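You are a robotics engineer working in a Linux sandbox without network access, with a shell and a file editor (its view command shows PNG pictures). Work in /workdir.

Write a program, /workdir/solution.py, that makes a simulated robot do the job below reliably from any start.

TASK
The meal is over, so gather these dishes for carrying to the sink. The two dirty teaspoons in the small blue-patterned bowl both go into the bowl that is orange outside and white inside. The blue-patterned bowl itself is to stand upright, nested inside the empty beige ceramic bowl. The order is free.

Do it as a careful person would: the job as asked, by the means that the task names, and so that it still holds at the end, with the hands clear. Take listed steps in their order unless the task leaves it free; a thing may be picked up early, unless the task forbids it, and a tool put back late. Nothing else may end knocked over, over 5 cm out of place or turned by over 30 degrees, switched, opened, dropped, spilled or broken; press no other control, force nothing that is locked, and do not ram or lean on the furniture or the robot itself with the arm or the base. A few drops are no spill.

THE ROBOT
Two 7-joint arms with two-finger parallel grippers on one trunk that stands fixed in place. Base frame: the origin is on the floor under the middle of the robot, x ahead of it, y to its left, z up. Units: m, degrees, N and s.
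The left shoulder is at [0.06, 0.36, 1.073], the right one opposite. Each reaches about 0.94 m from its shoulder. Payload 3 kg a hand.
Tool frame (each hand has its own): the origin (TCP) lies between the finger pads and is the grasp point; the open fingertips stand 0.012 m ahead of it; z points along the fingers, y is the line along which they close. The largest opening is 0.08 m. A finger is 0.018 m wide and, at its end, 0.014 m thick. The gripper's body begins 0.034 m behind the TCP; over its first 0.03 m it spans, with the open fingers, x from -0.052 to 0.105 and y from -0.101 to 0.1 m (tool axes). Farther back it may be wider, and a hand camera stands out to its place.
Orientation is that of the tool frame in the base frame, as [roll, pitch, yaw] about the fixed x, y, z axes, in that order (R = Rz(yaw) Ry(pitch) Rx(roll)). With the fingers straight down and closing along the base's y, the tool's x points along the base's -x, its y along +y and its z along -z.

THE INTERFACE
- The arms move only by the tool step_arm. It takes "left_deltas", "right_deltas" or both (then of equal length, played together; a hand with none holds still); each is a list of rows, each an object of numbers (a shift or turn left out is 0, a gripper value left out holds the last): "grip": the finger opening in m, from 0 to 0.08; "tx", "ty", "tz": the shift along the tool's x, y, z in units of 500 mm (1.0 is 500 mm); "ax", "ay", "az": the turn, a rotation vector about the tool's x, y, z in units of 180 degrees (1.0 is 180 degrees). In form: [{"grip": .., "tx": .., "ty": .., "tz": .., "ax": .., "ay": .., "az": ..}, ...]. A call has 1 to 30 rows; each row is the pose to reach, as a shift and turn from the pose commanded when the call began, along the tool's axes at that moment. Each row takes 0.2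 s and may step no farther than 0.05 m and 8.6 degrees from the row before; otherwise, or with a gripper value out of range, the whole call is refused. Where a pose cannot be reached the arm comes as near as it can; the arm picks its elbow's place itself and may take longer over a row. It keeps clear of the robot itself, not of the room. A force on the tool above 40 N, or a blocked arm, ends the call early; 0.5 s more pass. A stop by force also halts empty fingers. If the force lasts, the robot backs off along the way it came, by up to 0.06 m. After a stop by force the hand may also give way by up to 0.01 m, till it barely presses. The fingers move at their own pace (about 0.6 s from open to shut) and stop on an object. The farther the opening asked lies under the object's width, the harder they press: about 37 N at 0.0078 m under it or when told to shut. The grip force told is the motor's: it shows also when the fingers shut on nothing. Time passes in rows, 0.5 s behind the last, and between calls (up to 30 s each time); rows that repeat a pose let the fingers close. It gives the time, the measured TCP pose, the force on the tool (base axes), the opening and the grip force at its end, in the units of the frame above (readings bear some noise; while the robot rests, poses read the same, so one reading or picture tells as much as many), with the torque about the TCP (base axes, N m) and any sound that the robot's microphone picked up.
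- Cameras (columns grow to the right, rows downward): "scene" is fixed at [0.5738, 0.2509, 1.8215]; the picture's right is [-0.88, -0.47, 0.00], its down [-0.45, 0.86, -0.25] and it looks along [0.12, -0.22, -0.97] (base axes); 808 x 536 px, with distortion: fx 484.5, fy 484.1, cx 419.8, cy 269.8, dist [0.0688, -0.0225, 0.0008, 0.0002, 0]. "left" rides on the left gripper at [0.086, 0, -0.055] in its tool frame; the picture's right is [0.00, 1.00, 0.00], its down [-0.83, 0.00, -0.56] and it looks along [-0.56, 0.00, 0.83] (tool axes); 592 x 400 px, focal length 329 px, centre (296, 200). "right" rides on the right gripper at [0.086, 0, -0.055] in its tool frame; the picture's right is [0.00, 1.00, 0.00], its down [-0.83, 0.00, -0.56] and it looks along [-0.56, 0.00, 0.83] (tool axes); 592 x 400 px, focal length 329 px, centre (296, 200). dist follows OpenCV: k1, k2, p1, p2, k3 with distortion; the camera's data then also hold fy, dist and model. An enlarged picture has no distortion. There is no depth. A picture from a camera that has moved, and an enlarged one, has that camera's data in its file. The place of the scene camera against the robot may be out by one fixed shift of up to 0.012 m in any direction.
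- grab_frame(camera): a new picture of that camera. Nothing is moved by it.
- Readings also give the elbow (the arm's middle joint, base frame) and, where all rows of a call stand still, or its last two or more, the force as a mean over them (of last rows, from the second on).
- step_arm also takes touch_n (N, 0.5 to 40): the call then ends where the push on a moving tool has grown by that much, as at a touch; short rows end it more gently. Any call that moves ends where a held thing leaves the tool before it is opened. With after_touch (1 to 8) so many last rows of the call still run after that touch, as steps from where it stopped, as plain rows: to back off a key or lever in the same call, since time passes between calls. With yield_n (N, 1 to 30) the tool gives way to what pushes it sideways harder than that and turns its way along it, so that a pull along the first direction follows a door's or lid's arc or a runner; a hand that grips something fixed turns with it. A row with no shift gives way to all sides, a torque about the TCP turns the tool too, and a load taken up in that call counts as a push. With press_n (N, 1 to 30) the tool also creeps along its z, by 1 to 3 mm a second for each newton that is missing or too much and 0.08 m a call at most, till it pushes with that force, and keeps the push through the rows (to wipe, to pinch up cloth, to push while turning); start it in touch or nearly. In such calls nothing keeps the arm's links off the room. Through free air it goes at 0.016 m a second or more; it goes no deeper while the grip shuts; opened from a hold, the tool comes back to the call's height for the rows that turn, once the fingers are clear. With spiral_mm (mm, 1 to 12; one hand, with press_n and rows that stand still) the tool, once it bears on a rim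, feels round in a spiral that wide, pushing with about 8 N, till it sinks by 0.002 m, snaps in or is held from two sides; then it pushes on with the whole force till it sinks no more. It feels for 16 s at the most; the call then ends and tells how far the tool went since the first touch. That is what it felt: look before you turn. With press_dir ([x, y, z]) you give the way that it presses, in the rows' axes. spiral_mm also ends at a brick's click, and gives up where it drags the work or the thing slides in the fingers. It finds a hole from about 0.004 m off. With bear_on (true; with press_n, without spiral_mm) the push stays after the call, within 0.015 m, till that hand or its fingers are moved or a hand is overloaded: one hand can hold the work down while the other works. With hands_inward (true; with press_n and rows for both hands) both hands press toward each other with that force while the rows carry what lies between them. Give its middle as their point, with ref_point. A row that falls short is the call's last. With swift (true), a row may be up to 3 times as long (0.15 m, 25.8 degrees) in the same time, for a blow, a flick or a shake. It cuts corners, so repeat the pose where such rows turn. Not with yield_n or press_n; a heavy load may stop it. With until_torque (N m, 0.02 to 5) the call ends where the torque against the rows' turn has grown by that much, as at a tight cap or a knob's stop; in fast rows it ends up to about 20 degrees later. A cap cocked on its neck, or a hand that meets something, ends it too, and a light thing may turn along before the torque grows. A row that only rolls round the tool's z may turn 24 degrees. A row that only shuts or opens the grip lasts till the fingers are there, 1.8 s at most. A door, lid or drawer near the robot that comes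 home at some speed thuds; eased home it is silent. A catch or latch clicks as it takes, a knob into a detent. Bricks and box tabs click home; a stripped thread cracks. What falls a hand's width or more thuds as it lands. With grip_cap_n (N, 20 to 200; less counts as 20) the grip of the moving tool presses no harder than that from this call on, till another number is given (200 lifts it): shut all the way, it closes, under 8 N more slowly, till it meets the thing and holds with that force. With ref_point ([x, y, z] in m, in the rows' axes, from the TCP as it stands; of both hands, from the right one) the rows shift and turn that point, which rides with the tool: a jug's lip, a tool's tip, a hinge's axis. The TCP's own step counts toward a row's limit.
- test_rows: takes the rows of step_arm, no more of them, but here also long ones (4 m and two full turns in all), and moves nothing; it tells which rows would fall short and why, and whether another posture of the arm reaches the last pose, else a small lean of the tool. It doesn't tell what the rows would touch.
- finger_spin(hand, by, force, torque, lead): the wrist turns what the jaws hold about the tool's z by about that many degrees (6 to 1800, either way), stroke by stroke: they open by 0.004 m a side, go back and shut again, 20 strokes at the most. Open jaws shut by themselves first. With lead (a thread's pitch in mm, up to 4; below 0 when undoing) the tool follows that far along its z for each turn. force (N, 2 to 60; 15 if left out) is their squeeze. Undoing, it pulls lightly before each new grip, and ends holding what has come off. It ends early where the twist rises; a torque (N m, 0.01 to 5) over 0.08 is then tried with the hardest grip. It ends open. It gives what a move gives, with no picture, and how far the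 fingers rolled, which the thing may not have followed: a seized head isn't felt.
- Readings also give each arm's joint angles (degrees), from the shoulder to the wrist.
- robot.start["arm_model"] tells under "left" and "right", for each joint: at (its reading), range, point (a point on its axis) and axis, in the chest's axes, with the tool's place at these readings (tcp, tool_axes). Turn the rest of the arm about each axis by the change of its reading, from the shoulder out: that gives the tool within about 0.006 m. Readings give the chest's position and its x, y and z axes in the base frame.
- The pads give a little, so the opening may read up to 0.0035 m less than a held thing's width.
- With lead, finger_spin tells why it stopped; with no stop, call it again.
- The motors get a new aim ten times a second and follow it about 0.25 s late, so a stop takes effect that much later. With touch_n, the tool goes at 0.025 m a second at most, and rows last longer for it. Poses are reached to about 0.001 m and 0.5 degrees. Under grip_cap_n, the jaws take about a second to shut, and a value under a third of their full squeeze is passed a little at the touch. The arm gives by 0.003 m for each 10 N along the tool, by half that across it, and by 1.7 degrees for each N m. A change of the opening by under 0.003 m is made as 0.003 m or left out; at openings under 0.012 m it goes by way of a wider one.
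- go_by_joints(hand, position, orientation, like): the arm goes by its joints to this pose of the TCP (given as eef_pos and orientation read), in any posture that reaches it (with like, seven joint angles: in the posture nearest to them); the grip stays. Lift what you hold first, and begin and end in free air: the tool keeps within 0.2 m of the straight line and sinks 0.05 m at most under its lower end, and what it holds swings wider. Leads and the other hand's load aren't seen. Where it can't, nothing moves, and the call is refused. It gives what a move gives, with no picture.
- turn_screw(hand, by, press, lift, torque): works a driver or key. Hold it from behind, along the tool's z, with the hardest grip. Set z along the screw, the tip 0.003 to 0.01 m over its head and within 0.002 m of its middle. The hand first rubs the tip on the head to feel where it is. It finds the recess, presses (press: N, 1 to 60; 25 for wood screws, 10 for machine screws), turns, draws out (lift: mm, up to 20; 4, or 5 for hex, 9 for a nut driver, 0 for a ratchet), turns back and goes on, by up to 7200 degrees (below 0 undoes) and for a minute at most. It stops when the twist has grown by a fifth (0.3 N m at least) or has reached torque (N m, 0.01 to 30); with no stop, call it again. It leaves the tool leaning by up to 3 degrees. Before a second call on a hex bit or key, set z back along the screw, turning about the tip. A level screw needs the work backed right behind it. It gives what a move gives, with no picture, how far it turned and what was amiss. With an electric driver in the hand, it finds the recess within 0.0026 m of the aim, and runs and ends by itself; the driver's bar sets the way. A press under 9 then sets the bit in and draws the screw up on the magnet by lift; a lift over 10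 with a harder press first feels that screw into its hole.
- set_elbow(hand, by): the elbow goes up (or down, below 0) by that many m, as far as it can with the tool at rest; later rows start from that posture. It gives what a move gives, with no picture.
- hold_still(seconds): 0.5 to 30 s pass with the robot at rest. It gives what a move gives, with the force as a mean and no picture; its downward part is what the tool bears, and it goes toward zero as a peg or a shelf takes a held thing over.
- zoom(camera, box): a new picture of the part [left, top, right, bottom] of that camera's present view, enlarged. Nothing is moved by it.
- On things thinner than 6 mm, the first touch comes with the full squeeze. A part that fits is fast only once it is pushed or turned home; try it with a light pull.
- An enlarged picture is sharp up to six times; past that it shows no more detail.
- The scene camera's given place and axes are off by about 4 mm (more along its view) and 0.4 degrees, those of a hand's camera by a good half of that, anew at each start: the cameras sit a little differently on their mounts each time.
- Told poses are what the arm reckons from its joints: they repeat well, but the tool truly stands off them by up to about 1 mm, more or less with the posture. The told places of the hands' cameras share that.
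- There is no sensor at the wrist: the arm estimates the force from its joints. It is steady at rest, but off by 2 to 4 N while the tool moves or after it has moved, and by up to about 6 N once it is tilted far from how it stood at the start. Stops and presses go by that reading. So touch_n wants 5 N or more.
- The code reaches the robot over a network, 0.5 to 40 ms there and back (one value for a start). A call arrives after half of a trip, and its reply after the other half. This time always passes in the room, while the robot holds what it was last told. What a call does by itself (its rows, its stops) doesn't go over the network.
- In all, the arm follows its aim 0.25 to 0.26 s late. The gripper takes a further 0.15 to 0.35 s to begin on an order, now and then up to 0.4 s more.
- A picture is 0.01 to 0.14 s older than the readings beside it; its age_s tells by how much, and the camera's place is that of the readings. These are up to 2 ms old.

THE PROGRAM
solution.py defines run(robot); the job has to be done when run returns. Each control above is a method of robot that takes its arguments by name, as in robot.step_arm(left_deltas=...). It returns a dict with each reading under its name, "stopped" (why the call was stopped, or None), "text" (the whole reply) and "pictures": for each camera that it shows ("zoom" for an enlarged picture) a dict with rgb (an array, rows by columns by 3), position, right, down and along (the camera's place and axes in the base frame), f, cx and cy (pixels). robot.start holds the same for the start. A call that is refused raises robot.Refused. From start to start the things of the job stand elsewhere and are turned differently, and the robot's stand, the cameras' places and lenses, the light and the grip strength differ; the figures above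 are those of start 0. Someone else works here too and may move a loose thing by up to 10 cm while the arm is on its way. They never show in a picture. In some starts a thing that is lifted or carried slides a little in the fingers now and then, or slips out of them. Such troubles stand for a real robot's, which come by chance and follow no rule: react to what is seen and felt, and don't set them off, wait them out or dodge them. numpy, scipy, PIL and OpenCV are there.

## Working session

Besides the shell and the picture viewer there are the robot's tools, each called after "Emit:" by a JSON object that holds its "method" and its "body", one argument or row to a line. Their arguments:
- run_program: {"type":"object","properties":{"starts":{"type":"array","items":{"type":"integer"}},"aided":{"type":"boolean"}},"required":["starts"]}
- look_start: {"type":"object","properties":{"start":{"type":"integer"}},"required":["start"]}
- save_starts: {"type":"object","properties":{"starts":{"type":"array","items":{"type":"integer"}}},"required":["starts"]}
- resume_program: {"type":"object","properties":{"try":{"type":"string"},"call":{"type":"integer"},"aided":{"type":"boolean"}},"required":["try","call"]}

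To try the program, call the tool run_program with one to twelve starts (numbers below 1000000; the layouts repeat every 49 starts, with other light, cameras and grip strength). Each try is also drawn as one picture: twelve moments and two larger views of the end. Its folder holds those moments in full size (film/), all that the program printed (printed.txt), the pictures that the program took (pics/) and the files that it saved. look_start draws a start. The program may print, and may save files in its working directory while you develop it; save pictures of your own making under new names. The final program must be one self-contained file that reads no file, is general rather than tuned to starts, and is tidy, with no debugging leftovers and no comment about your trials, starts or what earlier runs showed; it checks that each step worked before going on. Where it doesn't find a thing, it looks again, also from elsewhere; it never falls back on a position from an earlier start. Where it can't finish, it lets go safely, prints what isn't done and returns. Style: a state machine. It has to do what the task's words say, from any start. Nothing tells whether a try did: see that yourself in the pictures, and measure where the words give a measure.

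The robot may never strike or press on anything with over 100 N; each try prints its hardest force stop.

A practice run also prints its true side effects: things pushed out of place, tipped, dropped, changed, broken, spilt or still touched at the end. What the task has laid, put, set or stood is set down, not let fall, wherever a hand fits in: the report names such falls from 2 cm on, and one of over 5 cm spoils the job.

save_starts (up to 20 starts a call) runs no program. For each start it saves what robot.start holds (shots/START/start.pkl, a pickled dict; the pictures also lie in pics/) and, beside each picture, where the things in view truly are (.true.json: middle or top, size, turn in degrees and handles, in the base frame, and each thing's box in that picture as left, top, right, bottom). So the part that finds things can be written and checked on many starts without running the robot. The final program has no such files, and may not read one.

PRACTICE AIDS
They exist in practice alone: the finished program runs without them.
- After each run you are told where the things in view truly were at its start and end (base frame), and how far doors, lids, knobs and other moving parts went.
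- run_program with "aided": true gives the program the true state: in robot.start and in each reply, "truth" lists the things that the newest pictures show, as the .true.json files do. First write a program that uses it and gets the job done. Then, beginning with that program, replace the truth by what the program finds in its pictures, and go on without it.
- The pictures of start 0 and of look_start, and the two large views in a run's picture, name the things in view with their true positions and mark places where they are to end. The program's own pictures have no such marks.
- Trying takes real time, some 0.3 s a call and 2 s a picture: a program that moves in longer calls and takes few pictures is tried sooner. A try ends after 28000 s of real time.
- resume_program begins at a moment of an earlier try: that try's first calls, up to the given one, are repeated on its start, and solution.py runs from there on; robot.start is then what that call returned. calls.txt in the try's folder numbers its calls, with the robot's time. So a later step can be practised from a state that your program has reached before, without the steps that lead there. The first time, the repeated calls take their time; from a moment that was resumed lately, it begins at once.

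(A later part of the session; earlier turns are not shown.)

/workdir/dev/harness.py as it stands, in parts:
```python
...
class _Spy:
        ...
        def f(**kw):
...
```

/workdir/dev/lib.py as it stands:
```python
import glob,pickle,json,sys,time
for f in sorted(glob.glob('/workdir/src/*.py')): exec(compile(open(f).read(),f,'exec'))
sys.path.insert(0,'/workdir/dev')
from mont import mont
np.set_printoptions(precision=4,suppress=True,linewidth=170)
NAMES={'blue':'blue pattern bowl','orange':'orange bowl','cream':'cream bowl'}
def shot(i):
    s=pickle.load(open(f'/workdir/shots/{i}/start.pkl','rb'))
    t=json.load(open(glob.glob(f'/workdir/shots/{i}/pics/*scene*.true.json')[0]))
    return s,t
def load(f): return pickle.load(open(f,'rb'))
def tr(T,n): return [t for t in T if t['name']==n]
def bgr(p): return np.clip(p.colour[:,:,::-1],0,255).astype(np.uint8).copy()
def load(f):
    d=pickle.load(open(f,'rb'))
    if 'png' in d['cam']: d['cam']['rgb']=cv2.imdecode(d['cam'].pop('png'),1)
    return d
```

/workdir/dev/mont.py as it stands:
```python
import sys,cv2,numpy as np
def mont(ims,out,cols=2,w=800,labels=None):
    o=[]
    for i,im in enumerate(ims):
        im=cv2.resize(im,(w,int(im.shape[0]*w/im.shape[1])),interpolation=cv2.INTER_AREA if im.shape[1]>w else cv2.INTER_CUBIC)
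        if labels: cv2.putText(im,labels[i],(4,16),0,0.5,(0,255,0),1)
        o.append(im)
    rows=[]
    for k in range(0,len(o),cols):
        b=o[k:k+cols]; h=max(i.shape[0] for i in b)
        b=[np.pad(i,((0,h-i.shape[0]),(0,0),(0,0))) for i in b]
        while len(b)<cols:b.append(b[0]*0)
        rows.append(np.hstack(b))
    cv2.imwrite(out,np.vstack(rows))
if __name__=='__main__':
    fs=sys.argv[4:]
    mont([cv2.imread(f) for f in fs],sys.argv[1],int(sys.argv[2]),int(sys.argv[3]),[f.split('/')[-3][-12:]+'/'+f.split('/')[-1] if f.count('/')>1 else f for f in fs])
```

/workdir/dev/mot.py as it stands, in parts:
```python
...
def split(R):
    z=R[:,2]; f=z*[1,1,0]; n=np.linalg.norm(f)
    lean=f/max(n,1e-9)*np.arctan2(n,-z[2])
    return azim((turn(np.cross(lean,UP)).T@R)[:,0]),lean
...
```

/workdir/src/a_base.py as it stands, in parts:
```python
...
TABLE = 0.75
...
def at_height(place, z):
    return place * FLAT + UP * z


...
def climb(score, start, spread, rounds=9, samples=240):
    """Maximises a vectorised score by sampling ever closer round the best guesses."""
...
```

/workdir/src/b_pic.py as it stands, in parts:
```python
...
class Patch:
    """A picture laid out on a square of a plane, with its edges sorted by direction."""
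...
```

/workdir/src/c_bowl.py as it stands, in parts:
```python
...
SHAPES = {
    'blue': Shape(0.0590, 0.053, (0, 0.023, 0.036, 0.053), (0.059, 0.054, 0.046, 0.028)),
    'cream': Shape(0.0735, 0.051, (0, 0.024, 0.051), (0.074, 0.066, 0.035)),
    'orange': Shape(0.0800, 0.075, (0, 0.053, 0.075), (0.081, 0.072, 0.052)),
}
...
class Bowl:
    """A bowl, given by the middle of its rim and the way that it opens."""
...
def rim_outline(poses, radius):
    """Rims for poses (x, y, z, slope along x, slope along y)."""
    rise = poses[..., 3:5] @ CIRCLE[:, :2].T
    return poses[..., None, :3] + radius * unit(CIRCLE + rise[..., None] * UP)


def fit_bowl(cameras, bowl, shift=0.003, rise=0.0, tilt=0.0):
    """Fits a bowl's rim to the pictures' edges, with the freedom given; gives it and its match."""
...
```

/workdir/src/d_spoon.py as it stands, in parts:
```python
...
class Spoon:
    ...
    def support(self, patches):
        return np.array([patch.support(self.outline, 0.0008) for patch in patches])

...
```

```bash
cd /workdir && echo == 14; grep -n -A14 -m1 "STATE CHECK_NEST" runs/009_start14/log.txt | cut -c1-200 | sed 's/ \+/ /g'; grep -m3 -E "find_bowls|cream" runs/009_start14/log.txt | cut -c1-200; echo == 5;  grep -E "STATE|find_spoons|plan_|fit_held|In |TRUE|left the" runs/009_start5/log.txt | cut -c1-260 | sed 's/ \+/ /g' | head -60
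```

```text
== 14
95:STATE CHECK_NEST
96- c88 go_b right t126.2 [0.4406, -0.2315, 1.2475] [14, -38, 0, 133, 13, 69, -41] F [1.2, -0.1, 0.7] w 0.0203 
97- c89 go_b left t128.7 [0.6984, 0.2608, 0.978] [13, 24, 2, 101, -30, 62, -69] F [1.1, -0.5, 1.5] w 0.08 
98- c91 go_b left t130.4 [0.7685, 0.1921, 0.9754] [18, 42, 2, 73, -30, 74, -69] F [-0.8, -1.0, 1.7] w 0.08 
99- c93 go_b left t131.9 [0.6813, 0.1573, 0.9698] [25, 30, 2, 92, -36, 73, -57] F [0.9, -0.8, 1.4] w 0.08 
100- [44] spot_bowl 1.8s cream [0.56, (0.57, 0.65), (0.1, 0.27), (0.12, 0.25)] [0.7276 0.2496 0.801 ] err 2
101- c96 go_b left t134.3 [0.6946, 0.2619, 0.9783] [14, 23, 1, 102, -30, 61, -68] F [-0.1, 0.6, 2.4] w 0.08 
102- c98 go_b left t135.8 [0.7633, 0.192, 0.9756] [19, 40, 2, 74, -30, 73, -68] F [0.4, -1.1, -0.1] w 0.08 
103- c100 go_b left t137.2 [0.6764, 0.1576, 0.9692] [26, 30, 2, 94, -36, 73, -56] F [0.6, 1.2, 1.3] w 0.08 
104- [48] spot_bowl 0.6s cream [0.58, (0.12, 0.29), (0.11, 0.26)] [0.7278 0.2493 0.801 ] err 2
105- c103 go_b left t139.5 [0.6935, 0.2616, 0.9777] [14, 23, 1, 102, -30, 61, -68] F [1.0, 0.0, 1.6] w 0.08 
106- c105 go_b left t141.1 [0.7642, 0.1922, 0.9746] [19, 41, 1, 74, -30, 73, -68] F [1.3, -0.9, 1.2] w 0.08 
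107- c107 go_b left t142.4 [0.6768, 0.1576, 0.9695] [26, 30, 1, 93, -36, 72, -57] F [1.7, -1.0, 2.7] w 0.08 
108- [52] spot_bowl 1.4s cream [0.57, (0.13, 0.31), (0.12, 0.26)] [0.7276 0.2495 0.801 ] err 2
109-In CHECK_NEST, the cream bowl is not where it was seen.
    [1] find_bowls 1.5s {'blue': '[ 0.8   -0.014  0.803] err 4', 'cream': '[0.73  0.248 0.801] err 1', 'orange': '[ 0.612 -0.154  0.825] err 5'}
    [3] spot_bowl 0.7s cream [0.49, (0.14, 0.19), (0.15, 0.17)] [0.732  0.2493 0.801 ] err 3
    [44] spot_bowl 1.8s cream [0.56, (0.57, 0.65), (0.1, 0.27), (0.12, 0.25)] [0.7276 0.2496 0.801 ] err 2
== 5
STATE SURVEY
STATE COUNT_SPOONS
 [8] find_spoons 6.6s N=0 REST [0.24 0.45] err [-206. -314. -20.] 393
STATE FIND_SPOON
 [12] find_spoons 5.6s N=2 [0.59 0.61] [ 0.7859 -0.092 0.7892] [-105. 23. -1.] err [ 0. -1. -1.] 2 | [0.44 0.68] [ 0.8168 -0.0927 0.7899] [-65. 26. -12.] err [ 1. -2. -2.] 4 REST 
STATE GRIP_SPOON
 [12] plan_spoon_grasp 0.3s [ 0.7753 -0.1319 0.8071] hd -105 lean [ 0. 0. -0.] open 0.036
STATE LAY_SPOON
 c30 step right t46.1 [0.756, -0.138, 0.9604] [17, 39, 1, 78, -1, 63, -56] F [1.4, 1.1, -0.1] w 0.0 stopped in row 5 (right hand): the held thing left the tool; the commanded pose is now the ['heard: thud']
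In LAY_SPOON, the held thing slipped out of the fingers.
STATE RECOVER
STATE SURVEY
STATE COUNT_SPOONS
 [23] find_spoons 9.5s N=0 REST [0.21 0.49] err [-238. -175. 28.] 314
STATE FIND_SPOON
 [27] find_spoons 7.0s N=1 [0.56 0.66] [ 0.8177 -0.0938 0.788 ] [-65. 27. -1.] err [ 1. -2. -1.] 3 REST [0.13 0.5 ] err [ 11. 79. -11.] 82
STATE GRIP_SPOON
 [27] plan_spoon_grasp 0.3s [ 0.8349 -0.1301 0.8082] hd -63 lean [ 3. 2. -0.] open 0.036
STATE LAY_SPOON
 [33] fit_held_spoon 2.9s ('0.55 pitch 24 (exp 27) [0.0417 0.0015] roll 0', ('miderr', array([-3., -2., 3.])))
 [33] plan_laying 0.2s [ 0.6185 -0.4496 0.8265] hd -161 lean [-12. -4. -0.]
STATE COUNT_SPOONS
 [39] find_spoons 7.0s N=1 [0.56 0.76] [ 0.6478 -0.4365 0.7909] [-162. 31. 6.] err [-4. 1. -2.] 5 REST [0.23 0.4 ] err [-41. 19. -6.] 169
STATE FIND_SPOON
 [43] find_spoons 9.9s N=0 REST [0.26 0.43] err [ 12. 128. 14.] 180
STATE SEARCH_TABLE
 [46] find_spoons 12.6s N=1 [0.53 0.74] [ 0.6483 -0.4364 0.7886] [-163. 31. 7.] err [-3. 1. -4.] 6 REST [0.19 0.37] err [-58. 20. -63.] 192
 [57] find_spoons 4.5s N=1 [0.58 0.78] [ 0.81 -0.2298 0.7536] [ 88. 6. 187.] err [ 4. 89. -3.] 142 REST [0.24 0.27] err [ 8. 44. 10.] 47
STATE GRIP_SPOON
 [57] plan_spoon_grasp 0.6s [ 0.8113 -0.185 0.7656] hd 88 lean [ 0. 12. -0.] open 0.036
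STATE LAY_SPOON
 [63] fit_held_spoon 1.0s ('0.53 pitch -3 (exp -6) [ 0.0424 -0.0042] roll 180', ('miderr', array([-1., -1., 0.])))
 [63] plan_laying 0.3s [ 0.6193 -0.4138 0.8413] hd -161 lean [-45. -15. -0.]
STATE LAY_SPOON
STATE LAY_SPOON
 [70] fit_held_spoon 1.3s ('0.52 pitch -0 (exp -3) [ 0.0384 -0.0039] roll 180', ('miderr', array([-1., -1., 1.])))
 [70] plan_laying 0.4s [ 0.6218 -0.4125 0.8383] hd -162 lean [-43. -14. -0.]
STATE LAY_SPOON
STATE LAY_SPOON
 [77] fit_held_spoon 0.9s ('0.47 pitch 3 (exp -0) [ 0.0245 -0.0032] roll 180', ('miderr', array([-2., -1., 2.])))
 [77] plan_laying 1.6s None
In LAY_SPOON, the orange bowl is out of reach.
STATE RECOVER
STATE SURVEY
STATE COUNT_SPOONS
 [85] find_spoons 2.9s N=1 [0.57 0.73] [ 0.6486 -0.4362 0.7898] [-162. 31. 7.] err [-3. 1. -3.] 5 REST [0.15 0.45] err [-47. -9. -36.] 165
STATE FIND_SPOON
 [89] find_spoons 6.5s N=0 REST [0.26 0.59] err [ 5. 101. -2.] 153
STATE SEARCH_TABLE
 [92] find_spoons 5.6s N=1 [0.61 0.8 ] [ 0.8125 -0.2072 0.7548] [ 88. 6. 183.] err [ 5. 88. -2.] 142 REST [0.21 0.45] err [ 12. 8. -16.] 24
STATE GRIP_SPOON
 [92] plan_spoon_grasp 0.6s [ 0.8144 -0.1625 0.7666] hd 88 lean [ 1. 24. -0.] open 0.036
STATE LAY_SPOON
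 [98] fit_held_spoon 1.3s ('0.53 pitch -8 (exp -18) [ 0.0443 -0.0064] roll 180', ('miderr', array([-1., -1., 2.])))
 [98] plan_laying 0.5s [ 0.6207 -0.4132 0.8442] hd -161 lean [-50. -17. -0.]
STATE LAY_SPOON
STATE LAY_SPOON
 [105] fit_held_spoon 1.4s ('0.53 pitch -7 (exp -8) [ 0.0444 -0.0063] roll 180', ('miderr', array([-0., -1., 2.])))
 [105] plan_laying 0.4s [ 0.6205 -0.4129 0.8442] hd -161 lean [-49. -17. -0.]
STATE LAY_SPOON
```

```bash
cd /workdir && for s in 8 17 20; do echo == $s;  grep -E "find_spoons|plan_|fit_held|In |TRUE|left the|NONE" runs/009_start$s/log.txt | cut -c1-250 | sed 's/ \+/ /g' | grep -v "N=0" | head -22; done
```

```text
== 8
 [12] find_spoons 18.2s N=2 [0.55 0.64] [ 0.8369 -0.0899 0.7911] [-105. 22. -2.] err [ 1. 1. -0.] 4 | [0.51 0.66] [ 0.8678 -0.0904 0.7922] [-64. 25. -11.] err [ 3. 0. -1.] 8 REST 
 [12] plan_spoon_grasp 0.6s [ 0.8264 -0.1301 0.8083] hd -103 lean [ 4. -1. -0.] open 0.036
 [18] fit_held_spoon 2.3s ('0.74 pitch 24 (exp 23) [ 0.0463 -0.0034] roll 0', ('miderr', array([-0., -1., -3.])))
 [18] plan_laying 0.1s [ 0.7169 -0.3672 0.8333] hd -151 lean [-12. -7. -0.]
 [24] find_spoons 7.1s N=1 [0.64 0.75] [ 0.7399 -0.355 0.7939] [-151. 31. -3.] err [-1. -2. -0.] 3 REST [0.1 0.02] err [-7. -6. 17.] 34
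 [28] find_spoons 6.3s N=1 [0.57 0.69] [ 0.8682 -0.0898 0.7899] [-64. 26. 2.] err [2. 2. 0.] 4 REST [0.15 0.04] err [ 10. -11. -1.] 109
 [28] plan_spoon_grasp 1.3s [ 0.8859 -0.126 0.8098] hd -57 lean [22. -1. -0.] open 0.036
 [34] fit_held_spoon 1.0s ('0.69 pitch 15 (exp 14) [0.047 0.0042] roll 270', ('miderr', array([ 4., -5., -6.])))
 [34] plan_laying 0.1s [ 0.7359 -0.395 0.8411] hd -151 lean [-25. -14. -0.]
 [40] find_spoons 7.8s N=1 [0.55 0.75] [ 0.7398 -0.3551 0.7938] [-150. 31. -4.] err [-0. -2. 0.] 2 REST [0.21 0.42] err [ 23. -33. -7.] 44
 [47] find_spoons 9.8s N=1 [0.55 0.68] [ 0.7397 -0.3551 0.7945] [-151. 32. -1.] err [-0. -1. 1.] 2 REST [0.25 0.37] err [ 22. -34. -8.] 46
 [61] find_spoons 5.8s N=1 [0.42 0.47] [ 1.0627 -0.3038 0.7587] [ 4. -9. 201.] err [343. 72. -89.] 392 REST [0.58 0.33] err [357. 62. -75.] 398
 [61] plan_spoon_grasp 0.6s None
 [61] plan_nearer_place 0.0s [0.7744 0.0204 0.803 ]
 [65] plan_bowl_grasp 0.0s [ 0.7994 -0.0772 0.792 ] hd -69 lean [15. 6. -0.] open 0.035
 TRUE-MOVE blue [0.851, -0.06, 0.806] 1
 [69] plan_setting 0.0s [0.7224 0.0008 0.7914] hd -69 lean [16. 6. -0.]
 TRUE-MOVE blue [0.775, 0.018, 0.776] 0
 [87] find_spoons 4.2s N=1 [0.39 0.51] [ 1.0597 -0.3032 0.7604] [ 2. -10. 196.] err [340. 71. -89.] 389 REST [0.56 0.29] err [356. 61. -79.] 399
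 [87] plan_spoon_grasp 0.6s None
 [87] plan_nearer_place 0.0s [ 0.7772 -0.0292 0.803 ]
 [91] plan_bowl_grasp 0.0s [0.7193 0.0278 0.792 ] hd 79 lean [16. -3. -0.] open 0.035
== 17
 [12] find_spoons 17.6s N=2 [0.54 0.61] [ 0.8369 -0.0897 0.787 ] [-105. 24. 1.] err [ 1. 1. -3.] 4 | [0.47 0.62] [ 0.8673 -0.0901 0.7883] [-64. 26. -10.] err [ 1. 1. -4.] 5 REST 
 [12] plan_spoon_grasp 0.7s [ 0.8245 -0.1374 0.8091] hd -105 lean [ 0. 0. -0.] open 0.036
 [18] fit_held_spoon 1.9s ('0.65 pitch 22 (exp 24) [0.0534 0.0053] roll 0', ('miderr', array([3., 2., 5.])))
 [18] plan_laying 0.1s [ 0.6523 -0.2472 0.8409] hd -150 lean [-18. -11. -0.]
 [24] find_spoons 9.4s N=1 [0.59 0.7 ] [ 0.6814 -0.2293 0.7869] [-152. 31. 6.] err [ 1. -0. -6.] 6 REST [0.26 0.41] err [-36. 75. -5.] 160
 [28] find_spoons 8.5s N=1 [0.52 0.64] [ 0.8676 -0.091 0.7856] [-64. 27. -0.] err [ 2. 1. -4.] 4 REST [0.12 0.04] err [ 9. -13. -7.] 98
 [28] plan_spoon_grasp 1.3s [ 0.8853 -0.1272 0.8058] hd -57 lean [22. -1. -0.] open 0.036
 [35] find_spoons 8.8s N=1 [0.53 0.62] [ 0.8761 -0.0888 0.7895] [-67. 28. 3.] err [ 1. 1. -1.] 2 REST [0.12 0.45] err [-13. -69. -63.] 109
 [35] plan_spoon_grasp 1.5s [ 0.8919 -0.1254 0.8104] hd -58 lean [25. -0. -0.] open 0.036
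 [41] fit_held_spoon 1.7s ('0.64 pitch 30 (exp 16) [0.0497 0.0079] roll 270', ('miderr', array([ 8., -4., -2.])))
 [41] plan_laying 0.1s [ 0.6375 -0.2159 0.8404] hd -151 lean [-12. -7. -0.]
 [47] find_spoons 5.4s N=1 [0.47 0.64] [ 0.6812 -0.2293 0.79 ] [-152. 32. 6.] err [ 1. 0. -2.] 3 REST [0.29 0.34] err [-44. 8. -2.] 112
 [54] find_spoons 6.6s N=1 [0.48 0.63] [ 0.6807 -0.2297 0.7897] [-152. 31. 6.] err [ 0. -1. -3.] 4 REST [0.22 0.4 ] err [-55. -43. -50.] 156
 [65] find_spoons 6.1s N=1 [0.52 0.69] [ 0.6801 -0.2308 0.7899] [-152. 30. 6.] err [-1. -2. -3.] 4 REST [0.26 0.36] err [-45. -58. -28.] 109
 [74] find_spoons 5.6s N=1 [0.42 0.51] [ 1.063 -0.3049 0.7527] [ 3. -4. 200.] err [ 443. -106. -92.] 494 REST [0.58 0.4 ] err [ 457. -115. -82.] 507
 [74] plan_spoon_grasp 0.2s None
 [74] plan_nearer_place 0.0s [ 0.7562 -0.0048 0.803 ]
 [78] plan_bowl_grasp 0.1s [ 0.8003 -0.036 0.792 ] hd -114 lean [15. -7. -0.] open 0.035
 [79] spot_bowl 0.6s blue [0.27, (0.26, 0.39), (0.26, 0.38), (0.11, 0.34)] NONE
 [82] spot_bowl 0.5s blue [0.2, (0.24, 0.44), (0.14, 0.33), (0.21, 0.31)] NONE
 [83] spot_bowl 0.8s blue [0.19, (0.19, 0.27), (0.12, 0.19), (0.11, 0.17)] NONE
In GRIP_BOWL, the blue bowl is out of sight.
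== 20
 [12] find_spoons 13.1s N=2 [0.57 0.66] [ 0.8383 -0.1417 0.7945] [-105. 23. 0.] err [ 2. -1. 4.] 7 | [0.46 0.65] [ 0.8692 -0.1421 0.7955] [-64. 26. -13.] err [ 3. -1. 3.] 10 REST 
 [12] plan_spoon_grasp 1.0s [ 0.8275 -0.1818 0.8119] hd -105 lean [ 0. 0. -0.] open 0.036
 c29 step right t43.1 [0.8274, -0.1821, 0.862] [13, 61, -1, 54, 1, 66, -62] F [0.6, 0.8, -0.3] w 0.0 stopped in row 5 (right hand): the held thing left the tool; the commanded pose is now the 
In GRIP_SPOON, the held thing slipped out of the fingers.
 [27] find_spoons 5.4s N=2 [0.54 0.65] [ 0.8354 -0.1438 0.7938] [-99. 24. -3.] err [3. 0. 2.] 5 | [0.55 0.66] [ 0.8695 -0.1423 0.7942] [-64. 25. -1.] err [ 4. -1. 4.] 8 REST 
 [27] plan_spoon_grasp 0.2s [ 0.8287 -0.1842 0.8124] hd -99 lean [ 0. 0. -0.] open 0.036
 [33] fit_held_spoon 3.7s ('0.53 pitch 44 (exp 24) [ 0.0444 -0.0042] roll 0', ('miderr', array([0., 0., 9.])))
 [33] plan_laying 0.1s [ 0.7507 -0.4709 0.8327] hd -152 lean [ 6. 3. -0.]
 [41] fit_held_spoon 2.5s ('0.60 pitch 42 (exp 44) [ 0.0404 -0.0045] roll 0', ('miderr', array([1., 1., 9.])))
 [41] plan_laying 0.1s [ 0.7557 -0.4691 0.8305] hd -152 lean [ 4. 2. -0.]
 [49] fit_held_spoon 1.5s ('0.53 pitch 38 (exp 42) [ 0.0386 -0.004 ] roll 0', ('miderr', array([2., 1., 7.])))
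 [49] plan_laying 0.1s [ 0.7575 -0.4685 0.8291] hd -152 lean [ 0. 0. -0.]
 [57] fit_held_spoon 0.9s ('0.61 pitch 35 (exp 38) [ 0.0335 -0.0049] roll 0', ('miderr', array([-0., -0., 8.])))
 [57] plan_laying 0.1s [ 0.7636 -0.4659 0.8267] hd -152 lean [-2. -1. -0.]
 TRUE-MOVE orange [0.793, -0.428, 0.788] 0
 [63] find_spoons 5.5s N=1 [0.58 0.77] [ 0.784 -0.4589 0.7965] [-153. 32. 5.] err [-0. -4. 3.] 6 REST [0.09 0.03] err [ 39. 8. -31.] 183
 [67] find_spoons 4.7s N=1 [0.55 0.65] [ 0.8699 -0.1426 0.794 ] [-63. 27. -1.] err [ 4. -1. 5.] 7 REST [0.15 0.05] err [ 2. -4. -32.] 86
 [67] plan_spoon_grasp 1.2s [ 0.8881 -0.1784 0.8143] hd -57 lean [19. -3. -0.] open 0.036
 [73] fit_held_spoon 1.7s ('0.48 pitch 15 (exp 15) [0.0491 0.0026] roll 0', ('miderr', array([ 3., -2., 7.])))
 [73] plan_laying 0.1s [ 0.7436 -0.4396 0.8399] hd -152 lean [-25. -14. -0.]
 [79] find_spoons 5.6s N=1 [0.54 0.79] [ 0.7846 -0.4561 0.797 ] [-155. 31. 6.] err [-2. -5. 3.] 7 REST [0.34 0.42] err [-20. 16. -10.] 38
 [86] find_spoons 4.8s N=1 [0.5 0.74] [ 0.785 -0.4564 0.7973] [-155. 32. 9.] err [-1. -5. 4.] 7 REST [0.26 0.44] err [-15. 17. -1.] 39
```

```bash
cd /workdir && python3 - <<'E'
exec(open('dev/lib.py').read())
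fs=[]
for d,ns in (('009_start14',(41,42,43,44)),('009_start8',(38,39,40,41)),('009_start17',(45,46,47,82)),('009_start20',(77,78,79,80))):
    for n in ns: fs+=glob.glob(f'runs/{d}/{n:03d}_*.pkl')
mont([load(f)['cam']['rgb'][:,:,::-1].copy() for f in fs],'dev/v.png',4,480,[f.split('/')[-2][-7:]+'/'+f.split('/')[-1][:-4] for f in fs])
E
```

```text
(no output)
```

View /workdir/dev/v.png

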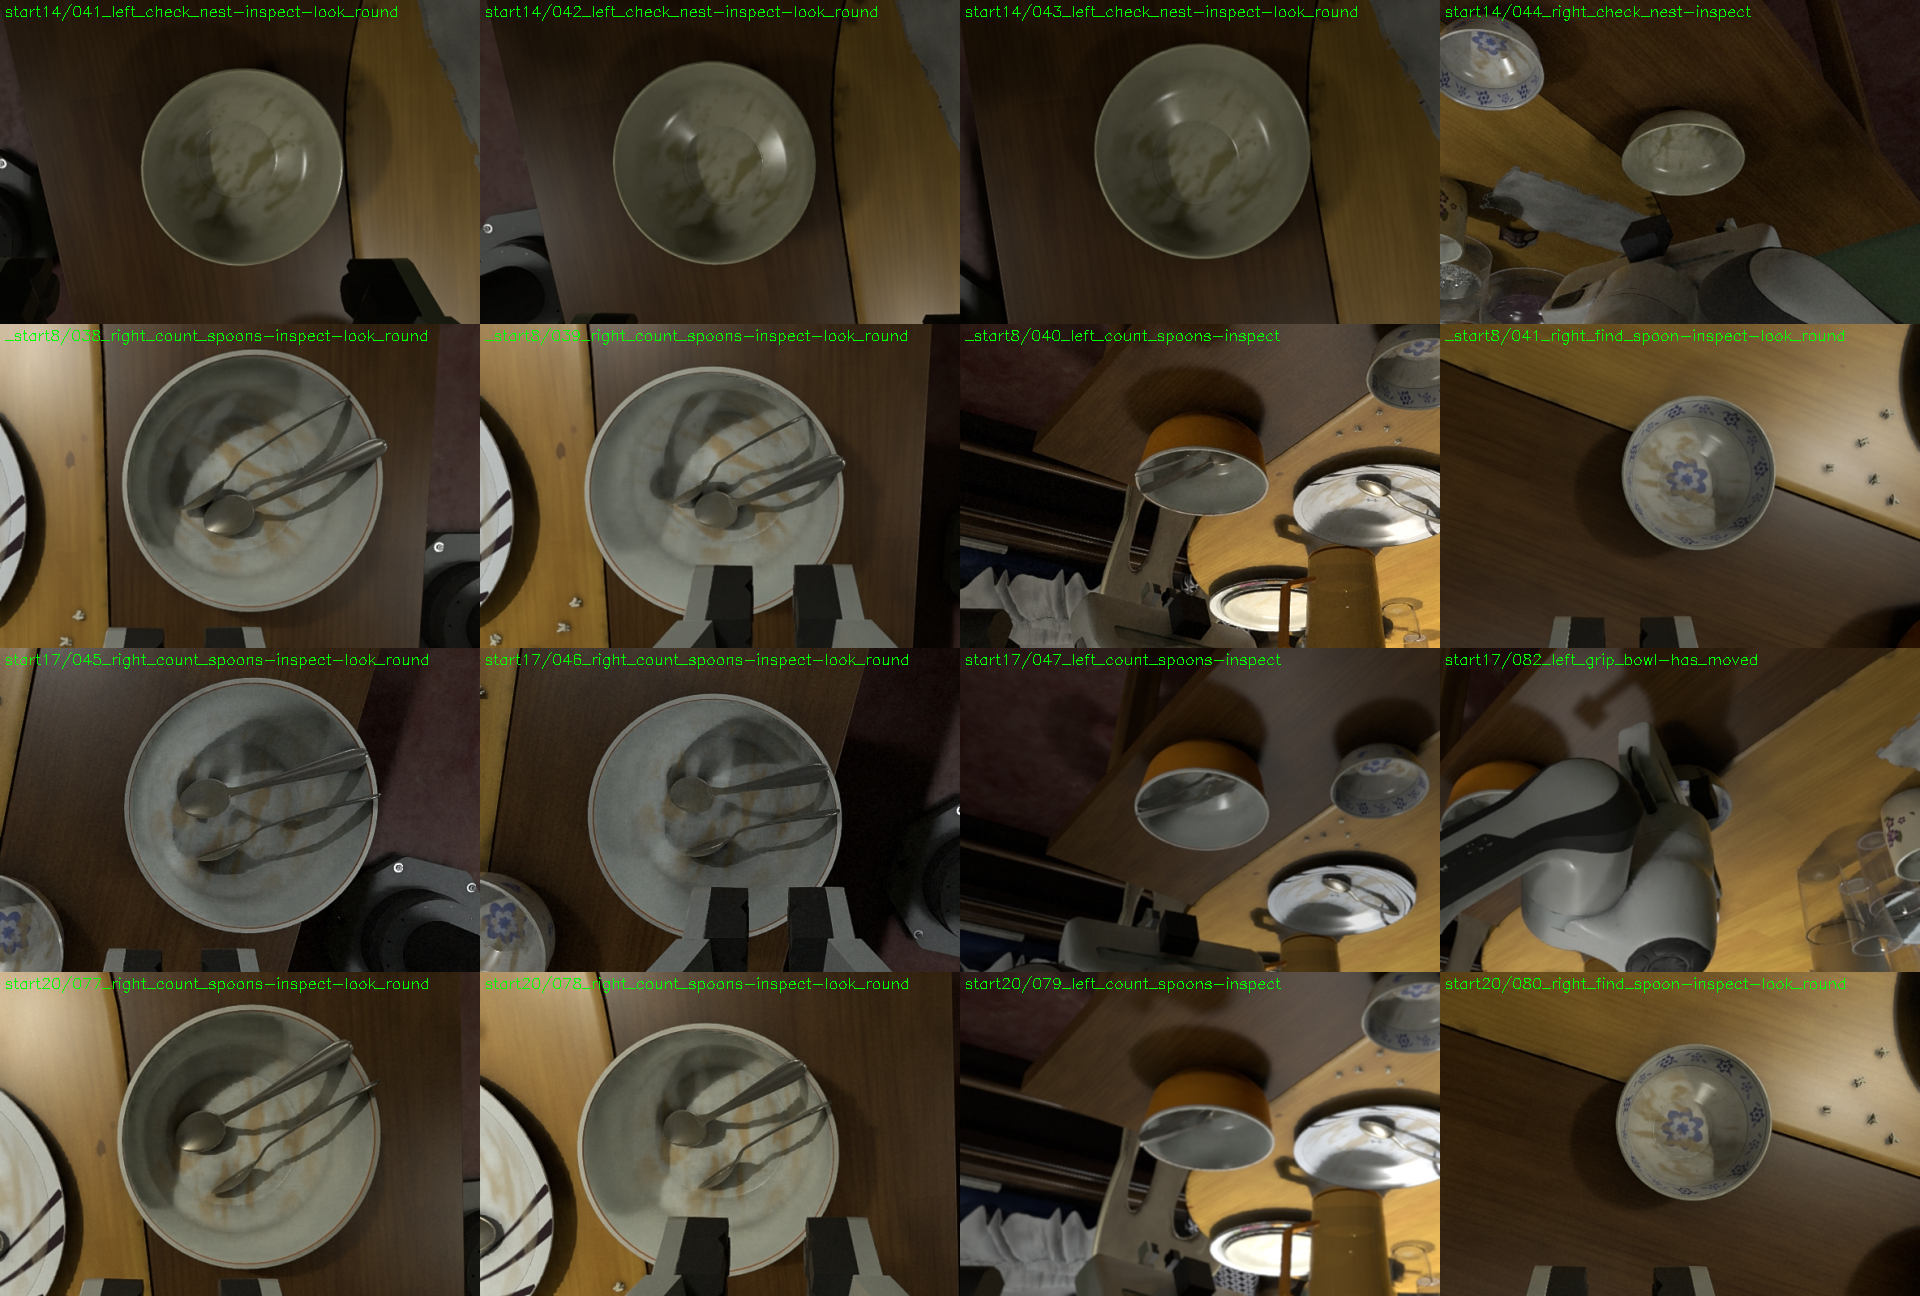

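```bash
cd /workdir && cat > dev/t9.py <<'E'
exec(open('dev/lib.py').read())
import re
# radius scan for top views
res={}
for d in sorted(glob.glob('runs/009_*')):
    fs=sorted(glob.glob(d+'/*.pkl'))
    done=set()
    for i,f in enumerate(fs[:-2]):
        m=re.search(r'_(count_spoons|find_spoon|check_nest|find_bowl)-inspect-look_round',f)
        if not m or m.group(1) in done or not all('inspect-look_round' in g for g in fs[i:i+3]): continue
        done.add(m.group(1))
        name={'count_spoons':'orange','check_nest':'cream'}.get(m.group(1),'blue')
        D=[load(g) for g in fs[i:i+3]]; cams=[x['cam'] for x in D]
        t=tr(D[0]['truth'],NAMES[name])[0]
        rim=at_height(np.array(t['centre']),TABLE+SHAPES[name].height)
        patches=[Patch(c,rim,0.125,0.0007) for c in cams]
        out=[]
        for dr in (-0.003,-0.002,-0.001,0,0.001,0.002):
            def score(p):
                rims=rim_outline(p,SHAPES[name].radius+dr); return np.mean([q.support(rims,0.0008).mean(-1) for q in patches],0)
            p,v=climb(score,np.r_[rim,0,0],[0.003,0.003,0,0,0],6,100); out.append(v)
        def score(p):
            return np.array([np.mean([q.support(rim_outline(x[:5],SHAPES[name].radius+x[5]),0.0008).mean(-1) for q in patches],0) for x in p])
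        p,v=climb(score,np.r_[rim,0,0,0],[0.003,0.003,0.003,0,0,0.001],8,200)
        b,mm=fit_bowl(cams,Bowl(name,rim+[0.004,0.003,0]),0.007)
        print(d[-7:],name,np.round(out,2),'free',round(v,2),((p[:3]-rim)*1000).round(1),round(p[5]*1000,1),'fit',round(mm,2),((b.rim-rim)*1000).round(1))
E
python3 dev/t9.py | sort -k2,2 -s
```

```text
start11 blue [0.44 0.49 0.52 0.63 0.75 0.65] free 0.79 [ 1.4  1.3 -1.4] 1.7 fit 0.63 [0.4 2.8 0. ]
start11 blue [0.43 0.5  0.52 0.58 0.7  0.75] free 0.82 [ 2.1 -0.9  3. ] 1.4 fit 0.58 [0.9 0.2 0. ]
start12 blue [0.54 0.56 0.66 0.7  0.61 0.38] free 0.79 [-2.5  0.3 -2.5] 0.9 fit 0.7 [-2.3  0.3  0. ]
start14 blue [0.4  0.5  0.51 0.67 0.76 0.68] free 0.82 [ 3.2 -0.1  0.3] 1.3 fit 0.67 [4.1 1.3 0. ]
start17 blue [0.49 0.49 0.56 0.61 0.45 0.35] free 0.81 [ 1.4  0.7 -4.9] 1.1 fit 0.6 [1.8 1.  0. ]
start17 blue [0.52 0.54 0.58 0.63 0.48 0.37] free 0.85 [ 1.3  0.5 -5.8] 1.3 fit 0.63 [1.5 1.2 0. ]
start20 blue [0.4  0.42 0.48 0.55 0.59 0.75] free 0.83 [ 3.4 -0.3  2.8] 1.4 fit 0.53 [ 5.2 -0.5  0. ]
start20 blue [0.43 0.48 0.53 0.6  0.63 0.79] free 0.88 [ 3.4 -0.4  2.5] 1.4 fit 0.59 [ 5.4 -0.5  0. ]
start22 blue [0.45 0.56 0.59 0.68 0.76 0.5 ] free 0.77 [-3.3  0.2 -1.3] 1.3 fit 0.67 [-3.6  1.7  0. ]
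start23 blue [0.43 0.47 0.54 0.62 0.73 0.48] free 0.81 [ 1.  -0.5 -3.1] 1.5 fit 0.62 [0.1 0.5 0. ]
start23 blue [0.41 0.46 0.52 0.58 0.68 0.8 ] free 0.89 [ 2.4 -0.5  2.5] 1.6 fit 0.58 [3.7 0.6 0. ]
start26 blue [0.41 0.46 0.58 0.63 0.68 0.79] free 0.82 [ 2.  -0.7  0.4] 1.7 fit 0.62 [2.8 0.6 0. ]
start26 blue [0.44 0.51 0.59 0.69 0.71 0.81] free 0.89 [2.4 0.7 1.1] 1.4 fit 0.69 [2.9 2.1 0. ]
_start5 blue [0.54 0.54 0.66 0.67 0.68 0.4 ] free 0.83 [ 0.9 -1.3 -2.3] 1.1 fit 0.67 [ 1.  -1.7  0. ]
_start8 blue [0.5  0.55 0.54 0.66 0.78 0.61] free 0.81 [ 1.6  1.2 -0.8] 1.4 fit 0.66 [1.6 2.6 0. ]
_start8 blue [0.55 0.6  0.59 0.72 0.84 0.64] free 0.88 [ 1.7  1.3 -0.8] 1.4 fit 0.73 [1.6 2.6 0. ]
start11 cream [0.32 0.34 0.37 0.46 0.61 0.69] free 0.89 [0.7 1.  3.1] 2.0 fit 0.46 [ 0.7  0.5 -0. ]
start14 cream [0.31 0.34 0.38 0.41 0.54 0.7 ] free 0.9 [-0.7 -0.8  3.1] 2.2 fit 0.41 [-3.2 -1.1 -0. ]
start17 cream [0.37 0.44 0.54 0.68 0.76 0.61] free 0.89 [ 1.7 -0.6 -2.7] 1.9 fit 0.68 [ 2.8  0.7 -0. ]
start20 cream [0.34 0.37 0.44 0.47 0.71 0.75] free 0.89 [ 0.3 -1.3  0.9] 2.4 fit 0.47 [ 2.9 -1.5 -0. ]
start23 cream [0.33 0.36 0.38 0.45 0.67 0.72] free 0.84 [0.1 0.6 0.7] 2.4 fit 0.45 [-0.5 -2.2 -0. ]
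start26 cream [0.35 0.36 0.44 0.53 0.76 0.89] free 0.93 [0.4 2.5 0.7] 1.9 fit 0.52 [ 2.3  2.7 -0. ]
_start8 cream [0.33 0.4  0.49 0.72 0.78 0.59] free 0.85 [-0.1 -0.5 -2.3] 1.8 fit 0.73 [ 0.2  0.7 -0. ]
start11 orange [0.38 0.58 0.65 0.68 0.72 0.71] free 0.92 [ 0.2 -2.9  2.1] 2.0 fit 0.68 [ 0.4 -3.1  0. ]
start12 orange [0.63 0.76 0.71 0.74 0.79 0.66] free 0.85 [ 0.6  1.2 -1.4] 1.6 fit 0.74 [-0.1  2.7  0. ]
start14 orange [0.34 0.48 0.69 0.65 0.67 0.65] free 0.89 [ 1.2 -2.9  1.5] 2.5 fit 0.65 [ 1.6 -3.2  0. ]
start17 orange [0.55 0.67 0.65 0.66 0.74 0.53] free 0.8 [ 1.  -1.2 -2.9] 2.0 fit 0.67 [1.  0.3 0. ]
start20 orange [0.38 0.39 0.51 0.63 0.65 0.66] free 0.89 [-0.6 -3.9  4.1] 2.5 fit 0.65 [ 0.3 -4.   0. ]
start22 orange [0.39 0.58 0.7  0.67 0.73 0.82] free 0.83 [-3.   1.9  2.2] 1.4 fit 0.66 [-4.7  0.5  0. ]
start23 orange [0.41 0.61 0.71 0.66 0.69 0.85] free 0.86 [-1.4 -1.6  0.1] 2.2 fit 0.66 [ 0.2 -0.2  0. ]
start26 orange [0.35 0.38 0.58 0.67 0.67 0.72] free 0.88 [ 1.9 -1.6  3. ] 2.5 fit 0.66 [ 1.6 -1.8  0. ]
_start5 orange [0.54 0.68 0.72 0.72 0.72 0.78] free 0.86 [-2.1  0.3 -0.2] 1.6 fit 0.73 [-2.7  2.   0. ]
_start8 orange [0.42 0.57 0.73 0.73 0.76 0.72] free 0.91 [-0.2 -0.8  2. ] 2.0 fit 0.74 [-0.3 -0.7  0. ]
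```

```bash
cd /workdir && for f in runs/00[89]_*/log.txt; do awk -v f=$f '/^STATE/{s=$2} /^  c/{l=$0} /TRUE-MOVE/{ if (s!="SET_BOWL" && s!="CHECK_NEST") print f, s, $0, substr(l,1,60)}' $f; done | sed 's/ \+/ /g' | cut -c1-170; grep -E "^ +c.* w 0.00[0-9]" runs/009_start20/log.txt | head -3 | cut -c1-150; python3 - <<'E'
exec(open('dev/lib.py').read())
ims=[]
for d,ns in (('009_start8',(37,38,39)),('009_start17',(44,45,46)),('009_start20',(76,77,78))):
    for n in ns:
        D=load(glob.glob(f'runs/{d}/{n:03d}_*.pkl')[0]); t=tr(D['truth'],NAMES['orange'])[0]
        p=Patch(D['cam'],at_height(np.array(t['centre']),0.79),0.1,0.0004); ims.append(np.clip(bgr(p)*1.6,0,255).astype(np.uint8))
    print([(t['centre'],t['yaw'],t['tilt'],t['size']) for t in tr(D['truth'],'dirty teaspoon')])
mont(ims,'dev/v.png',3,500,['']*9)
E
```

```text
runs/008_start2/log.txt GRIP_BOWL TRUE-MOVE blue [0.861, 0.055, 0.776] 0 c101 step left t131.7 [0.7781, 0.0232, 0.8607] [24, 51, 1,
runs/009_start20/log.txt LAY_SPOON TRUE-MOVE orange [0.793, -0.428, 0.788] 0 c116 step right t141.4 [0.7631, -0.4658, 0.8263] [0, 48, -
runs/009_start20/log.txt FIND_SPOON TRUE-MOVE blue [0.76, -0.054, 0.776] 0 c222 go_b right t298.3 [0.6652, -0.0319, 0.9726] [27, 21, 
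runs/009_start20/log.txt GRIP_BOWL TRUE-MOVE blue [0.719, -0.089, 0.776] 0 c290 step left t397.0 [0.6953, -0.0126, 0.8547] [30, 42, 0
runs/009_start20/log.txt FIND_BOWL TRUE-MOVE blue [0.708, -0.099, 0.776] 0 c294 go_b left t402.8 [0.6892, 0.0085, 0.9724] [26, 26, 4,
runs/009_start8/log.txt FIND_SPOON TRUE-MOVE blue [0.775, 0.018, 0.776] 0 c145 go_b right t212.8 [0.677, 0.0368, 0.9729] [30, 28, 3,
runs/009_start8/log.txt FIND_SPOON TRUE-MOVE blue [0.778, -0.029, 0.776] 0 c198 go_b right t294.0 [0.6815, -0.0069, 0.9725] [28, 25, 
runs/009_start8/log.txt FIND_SPOON TRUE-MOVE blue [0.78, 0.024, 0.776] 0 c249 go_b right t369.1 [0.683, 0.04, 0.973] [29, 29, 3, 10
runs/009_start8/log.txt FIND_SPOON TRUE-MOVE blue [0.773, -0.02, 0.776] 0 c360 go_b right t532.5 [0.6731, -0.0002, 0.973] [29, 24, 0
runs/009_start8/log.txt FIND_SPOON TRUE-MOVE blue [0.778, 0.032, 0.776] 0 c417 go_b right t611.0 [0.6777, 0.0481, 0.973] [31, 29, 2,
runs/009_start8/log.txt FIND_SPOON TRUE-MOVE blue [0.783, -0.013, 0.776] 0 c586 go_b right t867.1 [0.6834, 0.0063, 0.9724] [29, 26, 1
runs/009_start8/log.txt GRIP_BOWL TRUE-MOVE blue [0.755, -0.048, 0.776] 0 c628 step right t933.6 [0.7181, -0.0423, 0.8545] [25, 41, 
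runs/009_start8/log.txt FIND_BOWL TRUE-MOVE blue [0.751, -0.053, 0.776] 0 c632 go_b right t939.0 [0.6684, -0.0149, 0.9731] [28, 23, 
  c94 step right t119.5 [0.7432, -0.4559, 0.9604] [2, 31, -12, 91, 7, 58, -40] F [0.6, 0.6, 0.4] w 0.0099  
  c97 step right t122.2 [0.7578, -0.4678, 0.96] [0, 35, -12, 86, 8, 61, -40] F [-0.7, -0.2, -0.3] w 0.0099  
  c98 step right t124.1 [0.7576, -0.4701, 0.8689] [-1, 42, -10, 89, 8, 51, -42] F [-0.1, -0.1, -0.1] w 0.0099  
[([0.761, -0.375, 0.796], -144.0, 95, [0.142, 0.031, 0.013]), ([0.74, -0.354, 0.793], -151.0, 32, [0.142, 0.031, 0.013])]
[([0.662, -0.198, 0.797], -141.0, 94, [0.142, 0.031, 0.013]), ([0.68, -0.229, 0.792], -151.0, 32, [0.142, 0.031, 0.013])]
[([0.767, -0.421, 0.798], -144.0, 96, [0.142, 0.031, 0.013]), ([0.786, -0.452, 0.793], -155.0, 33, [0.142, 0.031, 0.013])]
```

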